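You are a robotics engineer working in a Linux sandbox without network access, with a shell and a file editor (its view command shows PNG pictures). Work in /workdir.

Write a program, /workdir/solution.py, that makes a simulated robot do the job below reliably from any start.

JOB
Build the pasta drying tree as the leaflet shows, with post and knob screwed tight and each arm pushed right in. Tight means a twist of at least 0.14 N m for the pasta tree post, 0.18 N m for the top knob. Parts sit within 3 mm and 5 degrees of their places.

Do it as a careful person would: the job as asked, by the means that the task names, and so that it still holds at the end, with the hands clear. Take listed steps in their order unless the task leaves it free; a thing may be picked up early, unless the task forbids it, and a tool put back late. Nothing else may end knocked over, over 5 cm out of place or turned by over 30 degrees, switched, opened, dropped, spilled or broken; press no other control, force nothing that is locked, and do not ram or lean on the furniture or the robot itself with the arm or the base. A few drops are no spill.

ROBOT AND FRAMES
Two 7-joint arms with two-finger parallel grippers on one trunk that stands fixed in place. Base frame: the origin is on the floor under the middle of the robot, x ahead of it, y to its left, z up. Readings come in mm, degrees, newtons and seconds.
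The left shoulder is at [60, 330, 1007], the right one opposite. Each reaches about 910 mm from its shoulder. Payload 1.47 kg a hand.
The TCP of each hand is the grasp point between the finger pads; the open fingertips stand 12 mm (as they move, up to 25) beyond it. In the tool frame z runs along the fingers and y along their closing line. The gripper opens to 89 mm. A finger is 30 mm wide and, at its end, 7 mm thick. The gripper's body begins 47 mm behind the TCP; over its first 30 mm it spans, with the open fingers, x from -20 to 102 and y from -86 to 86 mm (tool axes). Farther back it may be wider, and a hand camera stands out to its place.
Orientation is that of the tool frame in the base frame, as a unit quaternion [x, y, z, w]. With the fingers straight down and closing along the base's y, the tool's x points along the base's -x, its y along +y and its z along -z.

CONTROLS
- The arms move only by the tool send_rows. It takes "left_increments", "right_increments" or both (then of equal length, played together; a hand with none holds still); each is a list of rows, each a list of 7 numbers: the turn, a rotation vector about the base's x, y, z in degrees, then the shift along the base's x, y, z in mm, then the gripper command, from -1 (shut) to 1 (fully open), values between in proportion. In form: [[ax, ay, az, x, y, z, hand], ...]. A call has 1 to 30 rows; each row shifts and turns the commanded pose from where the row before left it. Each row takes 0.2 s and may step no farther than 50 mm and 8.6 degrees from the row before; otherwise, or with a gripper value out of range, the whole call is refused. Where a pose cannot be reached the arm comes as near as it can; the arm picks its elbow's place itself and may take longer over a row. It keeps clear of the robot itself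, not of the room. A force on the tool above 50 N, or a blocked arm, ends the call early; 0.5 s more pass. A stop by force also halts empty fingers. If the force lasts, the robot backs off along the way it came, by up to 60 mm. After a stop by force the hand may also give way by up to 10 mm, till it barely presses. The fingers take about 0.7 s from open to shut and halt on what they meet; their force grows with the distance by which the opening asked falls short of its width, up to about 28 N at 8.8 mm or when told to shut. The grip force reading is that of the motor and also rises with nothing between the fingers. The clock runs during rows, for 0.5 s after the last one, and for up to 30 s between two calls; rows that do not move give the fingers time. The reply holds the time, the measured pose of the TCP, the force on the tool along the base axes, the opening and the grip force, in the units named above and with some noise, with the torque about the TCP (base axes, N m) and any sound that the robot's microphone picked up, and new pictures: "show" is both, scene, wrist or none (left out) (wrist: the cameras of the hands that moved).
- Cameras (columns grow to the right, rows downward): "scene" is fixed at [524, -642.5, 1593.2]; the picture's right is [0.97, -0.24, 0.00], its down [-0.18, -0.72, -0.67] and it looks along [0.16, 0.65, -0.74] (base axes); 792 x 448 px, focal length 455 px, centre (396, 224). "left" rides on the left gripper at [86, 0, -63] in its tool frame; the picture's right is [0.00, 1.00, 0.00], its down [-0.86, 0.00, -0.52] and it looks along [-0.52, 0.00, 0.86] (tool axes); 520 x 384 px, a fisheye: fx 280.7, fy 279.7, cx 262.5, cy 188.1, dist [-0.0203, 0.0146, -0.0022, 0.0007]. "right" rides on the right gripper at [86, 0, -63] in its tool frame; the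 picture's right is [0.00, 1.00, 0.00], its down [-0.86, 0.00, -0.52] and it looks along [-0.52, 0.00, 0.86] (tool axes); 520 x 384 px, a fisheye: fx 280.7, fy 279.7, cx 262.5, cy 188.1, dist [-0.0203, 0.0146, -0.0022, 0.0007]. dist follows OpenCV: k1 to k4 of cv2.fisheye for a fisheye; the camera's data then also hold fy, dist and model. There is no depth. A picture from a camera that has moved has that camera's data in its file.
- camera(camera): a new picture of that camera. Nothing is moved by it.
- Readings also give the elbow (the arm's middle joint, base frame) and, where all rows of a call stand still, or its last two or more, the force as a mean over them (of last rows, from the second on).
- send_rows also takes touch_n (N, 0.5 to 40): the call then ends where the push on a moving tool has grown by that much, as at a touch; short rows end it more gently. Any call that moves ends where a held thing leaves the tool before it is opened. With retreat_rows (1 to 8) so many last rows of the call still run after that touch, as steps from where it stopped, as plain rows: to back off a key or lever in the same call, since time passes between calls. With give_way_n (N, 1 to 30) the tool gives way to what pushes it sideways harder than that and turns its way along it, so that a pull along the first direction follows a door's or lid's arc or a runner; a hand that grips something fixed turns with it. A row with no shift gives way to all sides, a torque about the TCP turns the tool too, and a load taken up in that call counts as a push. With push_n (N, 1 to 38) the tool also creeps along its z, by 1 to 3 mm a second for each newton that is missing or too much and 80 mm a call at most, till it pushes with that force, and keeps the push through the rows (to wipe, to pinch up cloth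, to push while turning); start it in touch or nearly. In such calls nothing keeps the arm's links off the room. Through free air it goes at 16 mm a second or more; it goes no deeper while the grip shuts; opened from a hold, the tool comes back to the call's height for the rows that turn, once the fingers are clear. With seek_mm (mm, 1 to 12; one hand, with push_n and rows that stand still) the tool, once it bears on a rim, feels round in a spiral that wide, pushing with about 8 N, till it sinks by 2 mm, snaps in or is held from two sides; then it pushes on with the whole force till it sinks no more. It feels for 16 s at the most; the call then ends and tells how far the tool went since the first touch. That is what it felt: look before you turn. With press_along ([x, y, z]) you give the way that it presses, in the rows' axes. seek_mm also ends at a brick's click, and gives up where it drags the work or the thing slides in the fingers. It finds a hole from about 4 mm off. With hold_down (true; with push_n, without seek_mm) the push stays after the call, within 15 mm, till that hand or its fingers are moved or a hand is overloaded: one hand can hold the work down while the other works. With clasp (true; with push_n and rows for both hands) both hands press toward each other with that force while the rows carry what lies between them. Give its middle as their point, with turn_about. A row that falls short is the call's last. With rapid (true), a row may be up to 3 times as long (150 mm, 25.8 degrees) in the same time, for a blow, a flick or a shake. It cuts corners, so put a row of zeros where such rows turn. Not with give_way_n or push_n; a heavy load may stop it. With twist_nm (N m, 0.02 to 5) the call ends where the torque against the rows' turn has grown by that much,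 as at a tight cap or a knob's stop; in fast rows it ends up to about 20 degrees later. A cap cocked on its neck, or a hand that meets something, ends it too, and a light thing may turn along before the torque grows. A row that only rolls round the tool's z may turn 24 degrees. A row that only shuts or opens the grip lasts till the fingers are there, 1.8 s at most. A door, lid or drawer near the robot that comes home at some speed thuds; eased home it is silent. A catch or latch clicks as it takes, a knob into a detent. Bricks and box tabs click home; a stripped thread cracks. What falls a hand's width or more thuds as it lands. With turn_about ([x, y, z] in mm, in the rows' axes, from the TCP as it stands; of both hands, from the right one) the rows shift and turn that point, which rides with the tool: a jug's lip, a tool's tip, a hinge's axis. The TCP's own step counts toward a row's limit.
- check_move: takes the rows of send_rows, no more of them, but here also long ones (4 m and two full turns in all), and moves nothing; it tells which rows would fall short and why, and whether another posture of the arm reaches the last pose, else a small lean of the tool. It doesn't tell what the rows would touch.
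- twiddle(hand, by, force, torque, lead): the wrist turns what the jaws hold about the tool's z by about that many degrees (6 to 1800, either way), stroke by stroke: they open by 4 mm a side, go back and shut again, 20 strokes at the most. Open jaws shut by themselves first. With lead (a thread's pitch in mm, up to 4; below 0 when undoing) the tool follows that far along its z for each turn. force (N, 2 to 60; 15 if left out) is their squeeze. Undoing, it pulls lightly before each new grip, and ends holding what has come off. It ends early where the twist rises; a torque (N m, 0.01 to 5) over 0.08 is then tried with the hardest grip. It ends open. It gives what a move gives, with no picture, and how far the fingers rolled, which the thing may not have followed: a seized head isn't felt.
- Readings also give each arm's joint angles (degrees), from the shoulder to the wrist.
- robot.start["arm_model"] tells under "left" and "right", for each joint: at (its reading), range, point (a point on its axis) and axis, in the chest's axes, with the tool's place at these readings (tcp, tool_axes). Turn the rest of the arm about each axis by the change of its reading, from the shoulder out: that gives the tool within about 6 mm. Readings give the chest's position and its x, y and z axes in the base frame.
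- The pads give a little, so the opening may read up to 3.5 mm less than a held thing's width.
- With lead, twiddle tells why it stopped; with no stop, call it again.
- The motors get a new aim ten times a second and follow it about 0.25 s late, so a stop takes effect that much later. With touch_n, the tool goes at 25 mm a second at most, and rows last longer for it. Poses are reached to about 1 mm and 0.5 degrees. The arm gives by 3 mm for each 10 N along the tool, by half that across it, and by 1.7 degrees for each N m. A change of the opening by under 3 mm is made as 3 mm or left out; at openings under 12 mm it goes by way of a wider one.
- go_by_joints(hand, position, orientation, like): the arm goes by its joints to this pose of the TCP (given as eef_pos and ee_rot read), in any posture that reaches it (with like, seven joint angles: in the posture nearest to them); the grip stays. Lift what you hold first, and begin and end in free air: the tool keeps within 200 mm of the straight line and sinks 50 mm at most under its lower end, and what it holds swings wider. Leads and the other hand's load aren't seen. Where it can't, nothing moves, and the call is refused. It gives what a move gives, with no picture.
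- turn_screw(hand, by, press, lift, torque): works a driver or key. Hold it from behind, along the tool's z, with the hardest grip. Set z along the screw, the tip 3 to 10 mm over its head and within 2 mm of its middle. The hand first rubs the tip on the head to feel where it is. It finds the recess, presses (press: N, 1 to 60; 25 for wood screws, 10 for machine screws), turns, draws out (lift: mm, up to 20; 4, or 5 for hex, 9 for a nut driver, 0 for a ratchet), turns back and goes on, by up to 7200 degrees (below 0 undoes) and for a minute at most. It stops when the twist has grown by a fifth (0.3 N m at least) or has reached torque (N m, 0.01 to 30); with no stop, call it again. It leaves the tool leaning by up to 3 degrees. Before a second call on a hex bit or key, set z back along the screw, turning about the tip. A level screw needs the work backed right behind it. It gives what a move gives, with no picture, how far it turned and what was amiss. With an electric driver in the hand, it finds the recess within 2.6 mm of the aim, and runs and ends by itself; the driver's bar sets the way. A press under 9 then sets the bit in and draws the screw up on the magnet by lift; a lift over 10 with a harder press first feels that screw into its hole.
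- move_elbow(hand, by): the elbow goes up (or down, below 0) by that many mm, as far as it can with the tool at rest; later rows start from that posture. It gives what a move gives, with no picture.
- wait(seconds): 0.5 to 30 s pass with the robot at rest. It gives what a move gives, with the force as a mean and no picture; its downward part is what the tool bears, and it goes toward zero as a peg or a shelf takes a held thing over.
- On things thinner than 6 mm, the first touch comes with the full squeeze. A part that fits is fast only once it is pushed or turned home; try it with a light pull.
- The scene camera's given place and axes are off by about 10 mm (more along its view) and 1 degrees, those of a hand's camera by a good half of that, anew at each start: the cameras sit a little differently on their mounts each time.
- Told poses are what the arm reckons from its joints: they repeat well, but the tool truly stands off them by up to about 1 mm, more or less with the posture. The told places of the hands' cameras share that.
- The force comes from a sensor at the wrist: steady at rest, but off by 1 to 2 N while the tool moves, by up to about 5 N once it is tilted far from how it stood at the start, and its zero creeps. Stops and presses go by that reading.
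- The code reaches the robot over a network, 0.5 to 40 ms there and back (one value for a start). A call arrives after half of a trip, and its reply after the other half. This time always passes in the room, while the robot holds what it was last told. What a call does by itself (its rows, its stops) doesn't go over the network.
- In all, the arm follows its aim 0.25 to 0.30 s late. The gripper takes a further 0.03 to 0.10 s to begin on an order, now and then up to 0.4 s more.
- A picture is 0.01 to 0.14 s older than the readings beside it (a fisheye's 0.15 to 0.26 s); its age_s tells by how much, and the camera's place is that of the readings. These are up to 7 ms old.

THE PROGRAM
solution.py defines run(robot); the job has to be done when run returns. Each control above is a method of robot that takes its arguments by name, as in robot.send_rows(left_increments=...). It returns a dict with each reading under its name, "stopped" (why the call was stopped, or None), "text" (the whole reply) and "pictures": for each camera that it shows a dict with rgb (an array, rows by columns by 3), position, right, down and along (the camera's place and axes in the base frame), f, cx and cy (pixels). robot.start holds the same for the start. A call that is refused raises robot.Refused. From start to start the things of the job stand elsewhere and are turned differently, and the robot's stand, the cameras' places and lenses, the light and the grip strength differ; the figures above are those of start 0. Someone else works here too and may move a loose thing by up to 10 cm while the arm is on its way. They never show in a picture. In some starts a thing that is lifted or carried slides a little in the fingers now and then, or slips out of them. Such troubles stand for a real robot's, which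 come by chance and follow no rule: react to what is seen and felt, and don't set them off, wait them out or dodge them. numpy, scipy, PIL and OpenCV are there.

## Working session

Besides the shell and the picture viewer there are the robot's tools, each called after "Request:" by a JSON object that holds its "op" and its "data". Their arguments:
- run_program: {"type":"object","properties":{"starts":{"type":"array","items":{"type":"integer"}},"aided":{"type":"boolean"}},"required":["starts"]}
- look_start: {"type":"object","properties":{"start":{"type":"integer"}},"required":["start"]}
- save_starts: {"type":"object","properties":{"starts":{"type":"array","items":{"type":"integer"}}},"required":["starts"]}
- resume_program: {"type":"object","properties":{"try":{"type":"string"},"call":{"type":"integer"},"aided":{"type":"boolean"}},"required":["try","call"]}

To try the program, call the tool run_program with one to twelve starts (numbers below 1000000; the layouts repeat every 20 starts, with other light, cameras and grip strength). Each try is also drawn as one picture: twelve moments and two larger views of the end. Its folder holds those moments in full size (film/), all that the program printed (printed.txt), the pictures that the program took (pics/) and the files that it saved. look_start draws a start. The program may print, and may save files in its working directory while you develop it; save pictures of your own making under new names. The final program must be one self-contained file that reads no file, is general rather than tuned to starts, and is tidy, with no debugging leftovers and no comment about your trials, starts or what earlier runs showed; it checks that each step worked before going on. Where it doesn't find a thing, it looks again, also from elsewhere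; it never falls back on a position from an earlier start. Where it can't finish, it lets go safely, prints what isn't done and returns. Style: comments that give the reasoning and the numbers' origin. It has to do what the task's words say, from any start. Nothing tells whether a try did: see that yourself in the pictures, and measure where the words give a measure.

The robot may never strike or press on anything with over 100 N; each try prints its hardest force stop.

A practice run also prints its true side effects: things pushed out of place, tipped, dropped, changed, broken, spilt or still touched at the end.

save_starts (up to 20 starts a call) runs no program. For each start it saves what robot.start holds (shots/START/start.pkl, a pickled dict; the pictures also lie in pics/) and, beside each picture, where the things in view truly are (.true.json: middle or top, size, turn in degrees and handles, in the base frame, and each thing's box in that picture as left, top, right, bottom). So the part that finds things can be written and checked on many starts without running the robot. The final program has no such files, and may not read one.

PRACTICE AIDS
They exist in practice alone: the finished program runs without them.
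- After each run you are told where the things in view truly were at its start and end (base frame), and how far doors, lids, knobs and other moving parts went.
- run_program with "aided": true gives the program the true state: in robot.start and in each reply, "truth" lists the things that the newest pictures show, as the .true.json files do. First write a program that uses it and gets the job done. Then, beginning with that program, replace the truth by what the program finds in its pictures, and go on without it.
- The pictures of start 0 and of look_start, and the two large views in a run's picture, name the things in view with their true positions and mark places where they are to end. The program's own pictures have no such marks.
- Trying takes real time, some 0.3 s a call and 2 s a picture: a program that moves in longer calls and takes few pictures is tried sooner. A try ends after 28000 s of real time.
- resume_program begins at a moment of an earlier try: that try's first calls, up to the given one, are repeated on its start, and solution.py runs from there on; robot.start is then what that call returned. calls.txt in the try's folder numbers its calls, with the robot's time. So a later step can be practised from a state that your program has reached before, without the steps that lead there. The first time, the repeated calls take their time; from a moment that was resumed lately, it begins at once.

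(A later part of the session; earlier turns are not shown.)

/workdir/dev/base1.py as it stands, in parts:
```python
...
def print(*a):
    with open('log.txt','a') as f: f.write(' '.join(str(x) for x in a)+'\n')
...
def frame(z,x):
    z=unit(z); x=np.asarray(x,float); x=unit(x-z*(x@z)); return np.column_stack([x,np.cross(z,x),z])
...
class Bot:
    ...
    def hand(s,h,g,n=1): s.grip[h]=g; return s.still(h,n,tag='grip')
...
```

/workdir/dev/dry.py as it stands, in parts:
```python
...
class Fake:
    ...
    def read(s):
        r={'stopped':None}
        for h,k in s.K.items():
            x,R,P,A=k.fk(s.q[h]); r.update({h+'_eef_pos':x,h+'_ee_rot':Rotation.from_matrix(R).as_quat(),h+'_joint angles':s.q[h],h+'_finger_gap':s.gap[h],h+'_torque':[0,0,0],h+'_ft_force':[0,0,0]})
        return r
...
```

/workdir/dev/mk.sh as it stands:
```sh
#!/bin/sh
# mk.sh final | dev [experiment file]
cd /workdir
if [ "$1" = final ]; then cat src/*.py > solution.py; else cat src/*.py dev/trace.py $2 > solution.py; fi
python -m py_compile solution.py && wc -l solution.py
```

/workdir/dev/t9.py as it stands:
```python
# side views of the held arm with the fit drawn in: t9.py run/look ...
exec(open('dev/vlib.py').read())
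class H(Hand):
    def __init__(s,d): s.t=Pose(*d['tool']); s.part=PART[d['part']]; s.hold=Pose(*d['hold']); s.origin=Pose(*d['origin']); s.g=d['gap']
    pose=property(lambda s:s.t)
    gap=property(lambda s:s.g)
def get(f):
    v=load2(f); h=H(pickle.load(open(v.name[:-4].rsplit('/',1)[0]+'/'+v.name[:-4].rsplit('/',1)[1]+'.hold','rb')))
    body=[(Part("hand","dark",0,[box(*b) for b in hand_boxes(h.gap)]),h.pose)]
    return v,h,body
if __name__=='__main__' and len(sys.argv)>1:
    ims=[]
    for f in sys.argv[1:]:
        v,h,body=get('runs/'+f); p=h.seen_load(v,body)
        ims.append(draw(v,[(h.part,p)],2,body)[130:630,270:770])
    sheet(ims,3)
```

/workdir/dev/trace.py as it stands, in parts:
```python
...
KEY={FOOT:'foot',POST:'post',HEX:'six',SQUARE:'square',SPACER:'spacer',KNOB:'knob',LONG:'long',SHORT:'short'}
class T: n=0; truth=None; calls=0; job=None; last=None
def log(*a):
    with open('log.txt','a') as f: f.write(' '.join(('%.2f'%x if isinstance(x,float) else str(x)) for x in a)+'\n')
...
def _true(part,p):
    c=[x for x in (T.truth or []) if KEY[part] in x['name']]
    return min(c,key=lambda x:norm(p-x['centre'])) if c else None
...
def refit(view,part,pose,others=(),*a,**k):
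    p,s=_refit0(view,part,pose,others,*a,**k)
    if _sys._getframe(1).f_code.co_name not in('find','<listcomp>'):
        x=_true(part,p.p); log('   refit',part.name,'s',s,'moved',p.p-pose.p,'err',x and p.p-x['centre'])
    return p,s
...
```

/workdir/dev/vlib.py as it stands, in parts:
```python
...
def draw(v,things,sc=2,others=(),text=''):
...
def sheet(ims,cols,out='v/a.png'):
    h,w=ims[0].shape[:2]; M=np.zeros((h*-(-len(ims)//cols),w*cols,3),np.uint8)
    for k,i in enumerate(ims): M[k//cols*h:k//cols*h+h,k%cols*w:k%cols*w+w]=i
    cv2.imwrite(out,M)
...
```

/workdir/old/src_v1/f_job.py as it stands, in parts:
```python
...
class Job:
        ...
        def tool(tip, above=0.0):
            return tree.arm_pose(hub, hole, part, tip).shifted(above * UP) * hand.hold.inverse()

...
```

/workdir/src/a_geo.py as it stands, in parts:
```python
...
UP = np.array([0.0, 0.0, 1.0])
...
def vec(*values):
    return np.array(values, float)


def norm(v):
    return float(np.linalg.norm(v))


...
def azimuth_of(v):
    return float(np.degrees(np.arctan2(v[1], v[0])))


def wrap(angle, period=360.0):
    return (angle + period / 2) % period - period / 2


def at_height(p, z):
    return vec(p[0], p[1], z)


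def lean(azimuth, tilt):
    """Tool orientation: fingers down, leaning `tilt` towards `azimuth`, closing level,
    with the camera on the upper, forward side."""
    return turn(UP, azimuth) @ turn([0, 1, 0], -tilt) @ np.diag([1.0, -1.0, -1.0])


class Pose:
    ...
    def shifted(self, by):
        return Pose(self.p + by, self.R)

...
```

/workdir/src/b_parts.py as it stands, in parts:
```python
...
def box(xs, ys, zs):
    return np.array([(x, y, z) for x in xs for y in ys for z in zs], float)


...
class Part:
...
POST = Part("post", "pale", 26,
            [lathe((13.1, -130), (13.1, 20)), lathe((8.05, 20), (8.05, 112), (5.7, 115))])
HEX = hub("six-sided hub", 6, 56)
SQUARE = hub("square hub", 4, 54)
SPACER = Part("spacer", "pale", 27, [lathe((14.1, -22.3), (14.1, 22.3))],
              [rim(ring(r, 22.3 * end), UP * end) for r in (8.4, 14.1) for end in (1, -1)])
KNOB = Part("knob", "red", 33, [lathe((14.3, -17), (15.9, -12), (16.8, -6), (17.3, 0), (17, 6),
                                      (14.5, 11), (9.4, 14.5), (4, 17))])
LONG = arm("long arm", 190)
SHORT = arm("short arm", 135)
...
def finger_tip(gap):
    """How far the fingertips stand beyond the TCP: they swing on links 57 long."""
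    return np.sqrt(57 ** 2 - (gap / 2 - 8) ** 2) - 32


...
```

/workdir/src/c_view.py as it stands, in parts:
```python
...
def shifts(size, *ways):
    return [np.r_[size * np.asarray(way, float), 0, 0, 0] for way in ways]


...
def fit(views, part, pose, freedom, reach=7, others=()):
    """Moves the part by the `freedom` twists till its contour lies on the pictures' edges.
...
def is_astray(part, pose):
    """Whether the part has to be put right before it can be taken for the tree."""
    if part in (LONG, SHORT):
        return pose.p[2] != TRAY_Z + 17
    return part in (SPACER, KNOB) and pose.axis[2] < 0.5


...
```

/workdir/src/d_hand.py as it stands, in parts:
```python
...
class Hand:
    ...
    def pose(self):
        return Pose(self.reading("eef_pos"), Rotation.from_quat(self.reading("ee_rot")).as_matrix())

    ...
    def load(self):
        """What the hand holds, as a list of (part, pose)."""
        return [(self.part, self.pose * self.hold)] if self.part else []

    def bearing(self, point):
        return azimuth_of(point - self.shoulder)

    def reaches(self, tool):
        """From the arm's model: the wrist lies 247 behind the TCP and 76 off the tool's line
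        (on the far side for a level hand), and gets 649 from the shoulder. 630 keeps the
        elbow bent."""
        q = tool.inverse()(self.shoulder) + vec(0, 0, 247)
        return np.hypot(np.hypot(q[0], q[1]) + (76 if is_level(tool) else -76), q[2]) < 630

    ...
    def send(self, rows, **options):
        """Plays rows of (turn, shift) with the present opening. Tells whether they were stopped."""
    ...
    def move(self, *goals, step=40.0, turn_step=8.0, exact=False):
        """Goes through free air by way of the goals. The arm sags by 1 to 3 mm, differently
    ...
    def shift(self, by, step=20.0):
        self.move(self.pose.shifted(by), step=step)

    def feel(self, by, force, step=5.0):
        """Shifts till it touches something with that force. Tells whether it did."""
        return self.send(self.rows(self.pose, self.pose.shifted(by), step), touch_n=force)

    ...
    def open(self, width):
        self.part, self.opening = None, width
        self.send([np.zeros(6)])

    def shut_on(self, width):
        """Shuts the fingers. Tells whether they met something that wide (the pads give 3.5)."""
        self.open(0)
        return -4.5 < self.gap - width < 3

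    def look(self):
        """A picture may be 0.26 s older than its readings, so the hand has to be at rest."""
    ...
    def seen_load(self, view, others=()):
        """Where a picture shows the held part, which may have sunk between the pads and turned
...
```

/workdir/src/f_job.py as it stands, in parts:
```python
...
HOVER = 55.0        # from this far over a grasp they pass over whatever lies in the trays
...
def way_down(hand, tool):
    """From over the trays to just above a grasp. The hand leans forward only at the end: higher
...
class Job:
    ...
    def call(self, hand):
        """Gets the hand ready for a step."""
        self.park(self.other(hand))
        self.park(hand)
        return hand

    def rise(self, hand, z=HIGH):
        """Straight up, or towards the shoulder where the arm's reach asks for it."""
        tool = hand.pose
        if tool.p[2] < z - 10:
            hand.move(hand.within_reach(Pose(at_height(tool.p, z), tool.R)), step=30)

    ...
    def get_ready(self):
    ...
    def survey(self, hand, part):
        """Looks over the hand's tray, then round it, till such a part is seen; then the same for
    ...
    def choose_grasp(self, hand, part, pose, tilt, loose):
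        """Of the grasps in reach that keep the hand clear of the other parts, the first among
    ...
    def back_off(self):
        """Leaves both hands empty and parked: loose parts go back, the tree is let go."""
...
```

View /workdir/v/a.png

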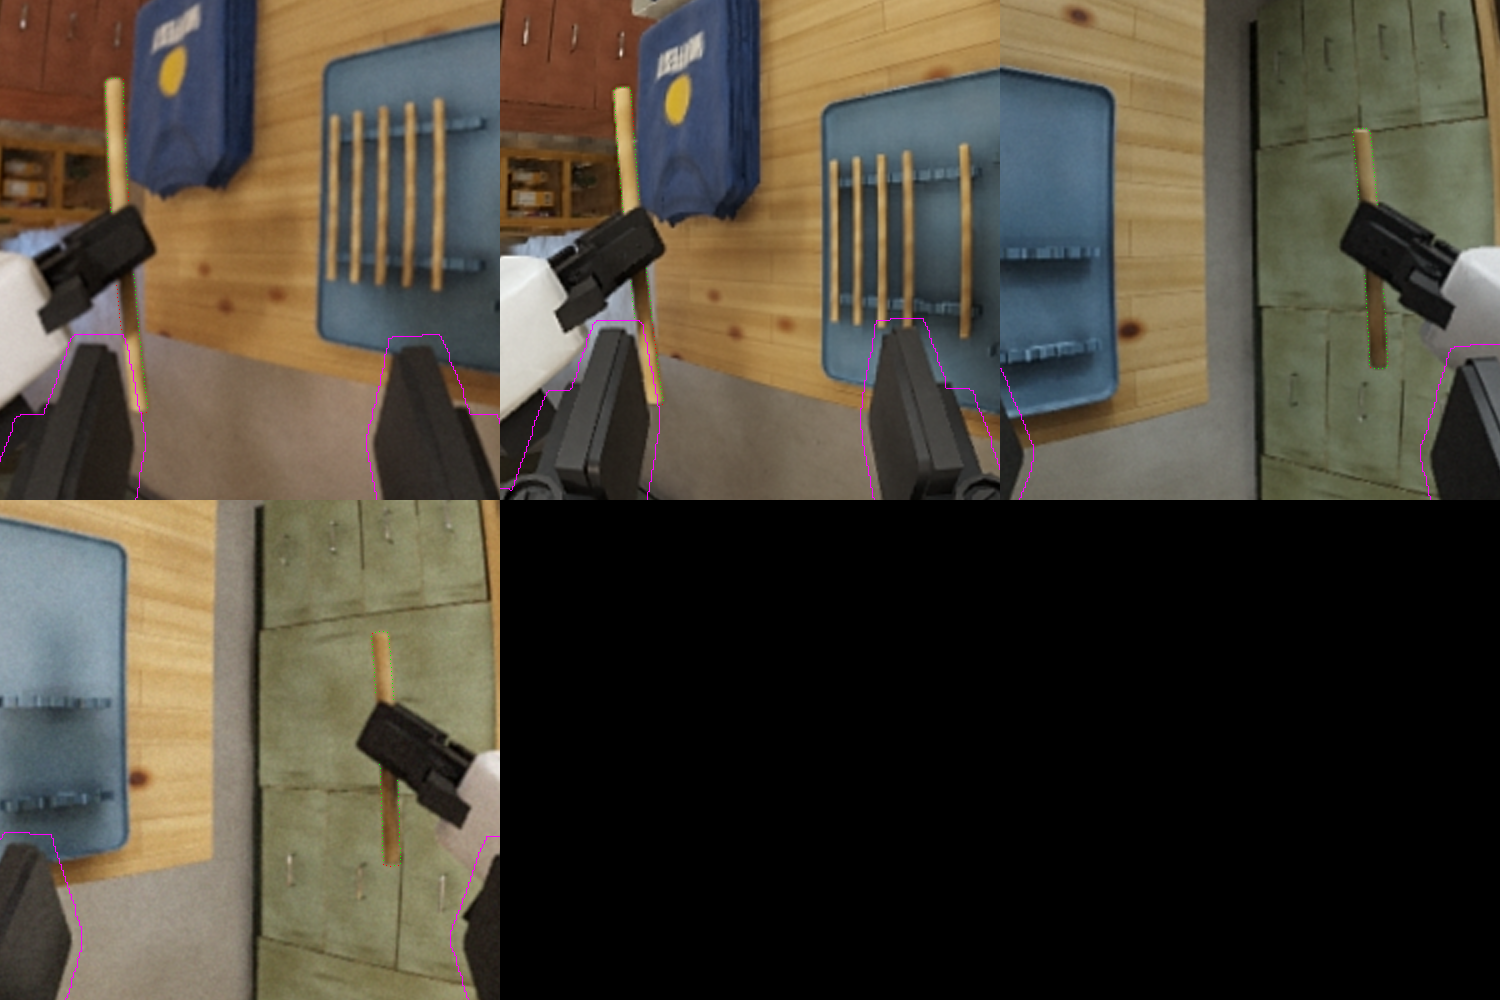

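```bash
cd /workdir && for r in 037_start17 037_start19; do echo "-- $r"; grep -B14 -m1 "SETBACK the long arm slipped" runs/$r/log.txt | grep -v TRUE | cut -c1-150;  grep -A14 -m1 "SETBACK the long arm slipped" runs/$r/log.txt | grep -E "TRUE|find|STEP" | cut -c1-330 | head -4; done
```

```text
-- 037_start17
   enter.shift l t1138 [767.8  45.8 937.8] az-6.7 F [ 0.2  0.1 -0.5] Tz-0.04 g9.3 J 14 47 -8 76 96 61 -37 
   enter.move l t1139 [767.7  40.2 937.9] az-6.7 F [-0.2 -0.1 -0.2] Tz0.02 g9.3 J 15 47 -8 76 96 61 -37 
   enter.move l t1140 [766.4  40.5 937.1] az-5.9 F [ 0.3  0.1 -0.4] Tz-0.06 g9.3 J 15 47 -8 77 96 60 -37 
   enter.move l t1141 [767.2  40.  937.5] az-7.4 F [-0.4 -0.5 -0.6] Tz0.06 g9.3 J 15 47 -8 76 96 60 -37 
   enter.move l t1142 [767.   41.5 937.6] az-7.4 F [ 0.1 -0.4 -0.4] Tz-0.01 g9.3 J 14 47 -8 76 96 60 -37 
   push.worm l t1149 [752.3  44.8 937.8] az-6.3 F [ 0.4 -0.2 -0.9] Tz-0.05 g9.3 J 17 43 -10 81 93 58 -37 
   push.worm l t1155 [737.5  47.  937.5] az-6.7 F [ 0.3 -0.2 -0.2] Tz-0.04 g9.3 J 15 41 -8 86 97 60 -41 
   push.worm l t1157 [735.5  47.9 937.6] az-6.3 F [ 0.2 -0.4 -0.3] Tz-0.03 g9.3 J 15 41 -7 86 97 61 -41 
   push.worm l t1158 [733.9  47.8 937.4] az-7.0 F [ 0.3 -0.2 -0.4] Tz-0.04 g9.3 J 14 40 -7 87 97 60 -42 
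   push.worm l t1160 [731.1  48.2 937.2] az-6.4 F [ 0.1  0.1 -0.1] Tz-0.02 g9.3 J 14 40 -7 88 97 60 -42 
   push.worm l t1161 [729.1  48.3 937.5] az-6.9 F [ 0.1  0.5 -0.3] Tz-0.06 g9.3 J 16 39 -9 88 98 61 -42 
   enter.shift l t1164 [767.2  43.8 937.1] az-6.9 F [ 0.1  0.  -0.8] Tz-0.02 g9.3 J 15 47 -9 76 96 61 -37 
   enter.move l t1165 [767.3  39.7 935.1] az-6.9 F [ 0.4 -0.4 -0.5] Tz-0.06 g9.3 J 15 47 -9 76 96 60 -37 
   push.worm l t1171 [752.3  41.9 937.2] az-7.2 F [ 0.3 -0.3 -0.1] Tz-0.04 g9.3 J 17 43 -10 81 93 58 -37 
SETBACK the long arm slipped out of the fingers
== STEP add_arm left six-sided hub call 801 t 1178.40
   TRUE foot [639  45 761] y81 t0; six- [639  45 931] y-67 t0; squa [ 639   45 1002] y-97 t0; spac [639  45 967] y-79 t0; post [639  45 898] y-103 t0; top  [ 639   45 1032] y-84 t0;
-- 037_start19
   enter.shift l t1059 [712.  -76.2 928.7] az-55.0 F [ 2.   1.4 -1.1] Tz-0.20 g10.0 J 27 47 21 88 -129 65 46 
   enter.move l t1060 [720.6 -71.6 936.2] az-59.7 F [ 1.9  1.5 -1.1] Tz-0.21 g10.0 J 21 45 25 84 -116 54 39 
   enter.move l t1061 [719.6 -71.7 937.1] az-59.7 F [ 2.   1.5 -1. ] Tz-0.21 g10.0 J 21 45 25 84 -116 54 39 
   push.worm l t1067 [710.3 -60.6 936.2] az-59.0 F [ 1.9  0.9 -1.4] Tz-0.17 g10.0 J 22 43 24 90 -122 58 44 
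   push.worm l t1074 [702.  -47.9 937.1] az-59.7 F [ 1.8  1.6 -1.1] Tz-0.22 g10.0 J 20 39 24 93 -118 53 44 
   push.worm l t1075 [700.7 -46.  936.7] az-60.0 F [ 1.7  1.5 -0.9] Tz-0.21 g10.0 J 20 39 24 93 -117 53 44 
   push.worm l t1077 [699.3 -44.4 936.9] az-59.6 F [ 1.7  1.6 -1. ] Tz-0.22 g10.0 J 20 38 24 94 -118 53 44 
   push.worm l t1078 [698.7 -42.6 936.6] az-59.9 F [ 1.9  1.6 -1. ] Tz-0.23 g10.0 J 20 38 24 94 -117 53 44 
   push.worm l t1079 [697.5 -41.6 937. ] az-59.8 F [ 1.7  1.4 -1.1] Tz-0.20 g10.0 J 20 37 24 95 -118 53 45 
   enter.shift l t1082 [716.4 -73.2 936.6] az-60.1 F [ 1.8  1.5 -0.8] Tz-0.22 g10.0 J 22 44 24 85 -116 53 40 
   enter.move l t1083 [718.2 -73.3 935.7] az-59.4 F [ 1.5  1.8 -0.8] Tz-0.24 g10.0 J 23 44 24 84 -116 53 39 
   enter.move l t1084 [718.2 -73.3 935.9] az-59.4 F [ 1.4  1.3 -1.1] Tz-0.19 g10.0 J 23 44 24 84 -116 53 39 
   enter.move l t1085 [718.7 -71.9 934.5] az-59.4 F [ 1.6  1.7 -0.8] Tz-0.24 g10.0 J 23 44 24 84 -116 53 40 
   enter.move l t1086 [718.4 -73.  936.6] az-61.9 F [ 1.6  1.6 -1. ] Tz-0.22 g10.0 J 22 44 24 84 -115 53 38 
SETBACK the long arm slipped out of the fingers
== STEP add_arm left six-sided hub call 810 t 1097.10
   TRUE foot [668  46 761] y-92 t0; six- [668  46 931] y-60 t0; L r108.0 z927 y-2; squa [ 668   46 1002] y-90 t0; spac [668  46 967] y-77 t0; post [668  46 898] y-95 t0; top  [ 668   46 1032] y-84 t0;
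```

```bash
cd /workdir && cat > dev/t10.py <<'EOF'
exec(open('dev/t9.py').read().split("if __name__")[0])
def drift(v,h):
    y,z=h.gap/2,finger_tip(h.gap)
    pad=Part("pad","dark",0,[box((-14.75,14.75),(s*(y+0.45),s*(y+8.1)),(z-52,z-0.3)) for s in (1,-1)])
    rest=[(Part("hand","dark",0,[box((-120,120),(-60,60),(-300,z-30))]),h.pose)]
    X,Y,Z=h.pose.R.T
    p,s=fit([v],pad,h.pose,shifts(3,X,Z),5,rest+h.load)
    return p,s,pad,rest
ims=[]
for r in sorted(glob.glob('runs/039_start*')):
  for kind in ('long','short'):
    E=[]
    for f in sorted(glob.glob(r+'/*_show.pkl')):
        v,h,body=get(f)
        if KEY[h.part]!=kind: continue
        x=min([t for t in v.truth if kind in t['name']],key=lambda t:norm(h.load[0][1].p-t['centre']))
        p=h.seen_load(v,body); q,s,pad,rest=drift(v,h); d=q.p-h.pose.p
        E.append(np.r_[p.p-x['centre'],p.p-d-x['centre'],s])
        if len(E)==1 and len(ims)<6: ims.append(draw(v,[(h.part,p),(pad,q)],4,rest)[500:1000,650:1150] if kind=='long' else draw(v,[(h.part,p),(pad,q)],4,rest)[500:1000,1050:1550])
    if E: E=np.array(E); print(r[9:],kind,'raw',E[:,[0,2]].mean(0),'corr',E[:,[3,5]].mean(0),'sd',E[:,[3,5]].std(0),'s %.2f'%E[:,6].min())
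sheet(ims,3)
EOF
python dev/t10.py
```

```text
start22 long raw [-0.65  1.31] corr [-0.65  1.31] sd [0.44 0.36] s 0.00
start22 short raw [2.27 0.34] corr [2.27 0.34] sd [0.28 0.27] s 0.00
start27 long raw [0.38 1.18] corr [0.38 1.18] sd [0.17 0.27] s 0.00
start27 short raw [0.15 1.68] corr [0.15 1.68] sd [0.29 0.39] s 0.00
start35 long raw [0.06 0.55] corr [0.06 0.55] sd [0.2  0.29] s 0.00
start35 short raw [ 0.22 -0.27] corr [ 0.22 -0.27] sd [0.03 0.54] s 0.00
start40 long raw [-1.86  0.48] corr [-1.86  0.48] sd [0.26 0.34] s 0.00
start40 short raw [0.65 0.22] corr [0.65 0.22] sd [0.08 0.33] s 0.00
start41 long raw [-1.92  2.77] corr [-1.92  2.77] sd [0.34 0.21] s 0.00
start41 short raw [-0.1  0.6] corr [-0.1  0.6] sd [0.22 0.38] s 0.00
start45 long raw [-0.14  1.11] corr [-0.14  1.11] sd [0.18 0.18] s 0.00
start45 short raw [-0.03  0.12] corr [-0.03  0.12] sd [0.17 0.16] s 0.00
start46 long raw [0.55 1.72] corr [0.55 1.72] sd [0.4  0.39] s 0.00
start46 short raw [ 1.02 -0.28] corr [ 1.02 -0.28] sd [0.57 0.27] s 0.00
start49 long raw [-1.7   2.05] corr [-1.7   2.05] sd [0.26 0.25] s 0.00
start49 short raw [-1.92  0.09] corr [-1.92  0.09] sd [0.61 0.27] s 0.00
start50 long raw [-2.68  1.1 ] corr [-2.68  1.1 ] sd [0.2  0.27] s 0.00
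start50 short raw [-0.79 -1.33] corr [-0.79 -1.33] sd [0.17 0.17] s 0.00
start51 long raw [0.77 1.12] corr [0.77 1.12] sd [0.34 0.48] s 0.00
start51 short raw [-0.08 -0.18] corr [-0.08 -0.18] sd [0.33 0.14] s 0.00
start54 long raw [-0.86  1.46] corr [-0.86  1.46] sd [0.31 0.28] s 0.00
start54 short raw [0.27 0.18] corr [0.27 0.18] sd [0.27 0.36] s 0.00
```

```bash
cd /workdir && sed -i 's/box((-120,120),(-60,60),(-300,z-30))/box((-18,18),(-15,15),(-80,z-36))/; s/\[500:1000,650:1150\] if kind==.long. else draw(v,\[(h.part,p),(pad,q)\],4,rest)\[500:1000,1050:1550\]/[450:950,450:950] if kind=="long" else draw(v,[(h.part,p),(pad,q)],4,rest)[450:950,1150:1650]/' dev/t10.py && python dev/t10.py
```

```text
start22 long raw [-0.65  1.31] corr [ 0.7  -0.01] sd [0.38 0.3 ] s 0.65
start22 short raw [2.27 0.34] corr [ 0.88 -0.5 ] sd [0.2  0.37] s 0.98
start27 long raw [0.38 1.18] corr [0.15 0.18] sd [0.17 0.29] s 0.75
start27 short raw [0.15 1.68] corr [ 0.52 -0.48] sd [0.26 0.38] s 0.92
start35 long raw [0.06 0.55] corr [-0.   -0.65] sd [0.4  0.35] s 0.77
start35 short raw [ 0.22 -0.27] corr [0.85 0.07] sd [0.   0.48] s 0.94
start40 long raw [-1.86  0.48] corr [-0.25 -0.92] sd [0.17 0.21] s 0.71
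start40 short raw [0.65 0.22] corr [ 0.36 -1.02] sd [0.08 0.5 ] s 0.80
start41 long raw [-1.92  2.77] corr [-0.56 -0.1 ] sd [0.3  0.18] s 0.76
start41 short raw [-0.1  0.6] corr [0.43 1.  ] sd [0.17 0.16] s 0.85
start45 long raw [-0.14  1.11] corr [ 0.02 -0.18] sd [0.18 0.35] s 0.77
start45 short raw [-0.03  0.12] corr [ 0.94 -0.31] sd [0.31 0.23] s 0.88
start46 long raw [0.55 1.72] corr [ 0.5  -0.33] sd [0.14 0.42] s 0.75
start46 short raw [ 1.02 -0.28] corr [1.22 0.28] sd [0.62 0.31] s 1.00
start49 long raw [-1.7   2.05] corr [-1.24 -1.09] sd [0.26 0.2 ] s 0.83
start49 short raw [-1.92  0.09] corr [ 0.54 -0.15] sd [0.66 0.33] s 0.96
start50 long raw [-2.68  1.1 ] corr [-0.7  -1.25] sd [0.35 0.2 ] s 0.77
start50 short raw [-0.79 -1.33] corr [ 0.09 -0.67] sd [0.29 0.08] s 0.98
start51 long raw [0.77 1.12] corr [ 0.31 -0.35] sd [0.47 0.27] s 0.70
start51 short raw [-0.08 -0.18] corr [ 0.51 -0.15] sd [0.29 0.1 ] s 0.93
start54 long raw [-0.86  1.46] corr [-0.2 -0.7] sd [0.29 0.26] s 0.83
start54 short raw [0.27 0.18] corr [ 1.   -0.11] sd [0.26 0.39] s 0.94
```

```bash
cd /workdir && cat > dev/x_drop.py <<'EOF'
def experiment(robot):
    job=Job(robot); job.get_ready()
    rng=np.random.default_rng(int(abs(job.tree.frame.p[0]*1000+job.tree.frame.p[1]*77))%100000)
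    def drop(hand,part,tilt):
        job.grasps_tried=[]; job.call(hand)
        try:
            poses,loose=job.survey(hand,part)
            opts=[(p,*g) for p in poses if not is_astray(part,p) and (g:=job.choose_grasp(hand,part,p,tilt,loose))]
            if not opts: log('DROP none',part.name); return
            pose,tool,hand.opening=opts[0]
            hand.move(*way_down(hand,tool)); pose,s=refit(hand.look(),part,pose)
            tool,hand.opening=job.choose_grasp(hand,part,pose,tilt,[]) or (tool,hand.opening)
            hand.move(tool.shifted(HOVER*UP)); hand.feel(-HOVER*UP,4); hand.move(tool,exact=True)
            if not hand.shut_on(part.width): hand.open(part.width+14); hand.shift(HOVER*UP); log('DROP missed'); return
            h=rng.uniform(15,170); hand.shift(h*UP,step=20)
            hand.opening=part.width+4
            hand.send([np.r_[rng.normal(0,2,3),rng.normal(0,3,2),12]]*4)
            job.rise(hand)
            hand.move(Pose(at_height(job.trays[hand]+vec(-96,0,0),1070),lean(0,22)))
            v=hand.look(); x=_true(part,pose.p)
            allx=[t for t in T.truth if KEY[part] in t['name']]
            x=max(allx,key=lambda t:min(norm(p.p-t['centre'])+abs(wrap(azimuth_of(p.axis)-t['yaw'],180))*(part.length>130 and part is not POST) for p in poses)) if allx else None
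            log('DROP',part.name,'h%d'%h,v.name,'from',pose.p,'to',x and (x['centre'],x['yaw'],x['tilt'],x['foot_top_z']),'call',T.calls)
            if x and norm(pose.p-x['centre'])>1.5 and x['centre'][2]>730:
                c=vec(*x['centre']); a=hand.bearing(c)
                if part.length>100: a+=wrap(x['yaw']+(90 if part is POST else 0)-a,180)
                g=Pose(c+70*UP,lean(a,0 if part.length>100 else 35)); hand.opening=part.width+20
                if hand.reaches(g): hand.move(*way_down(hand,g.shifted(-HOVER*UP))); hand.look(); hand.move(*way_down(hand,g.shifted(-HOVER*UP))[::-1])
        except Setback: job.back_off()
    for part,tilt in ((SHORT,35),(KNOB,35),(SPACER,40),(SQUARE,35),(HEX,56),(SHORT,25)): drop(job.right,part,tilt)
    for part,tilt in ((LONG,25),(POST,0),(LONG,35)): drop(job.left,part,tilt)
EOF
dev/mk.sh dev dev/x_drop.py
```

```text
1839 solution.py
```

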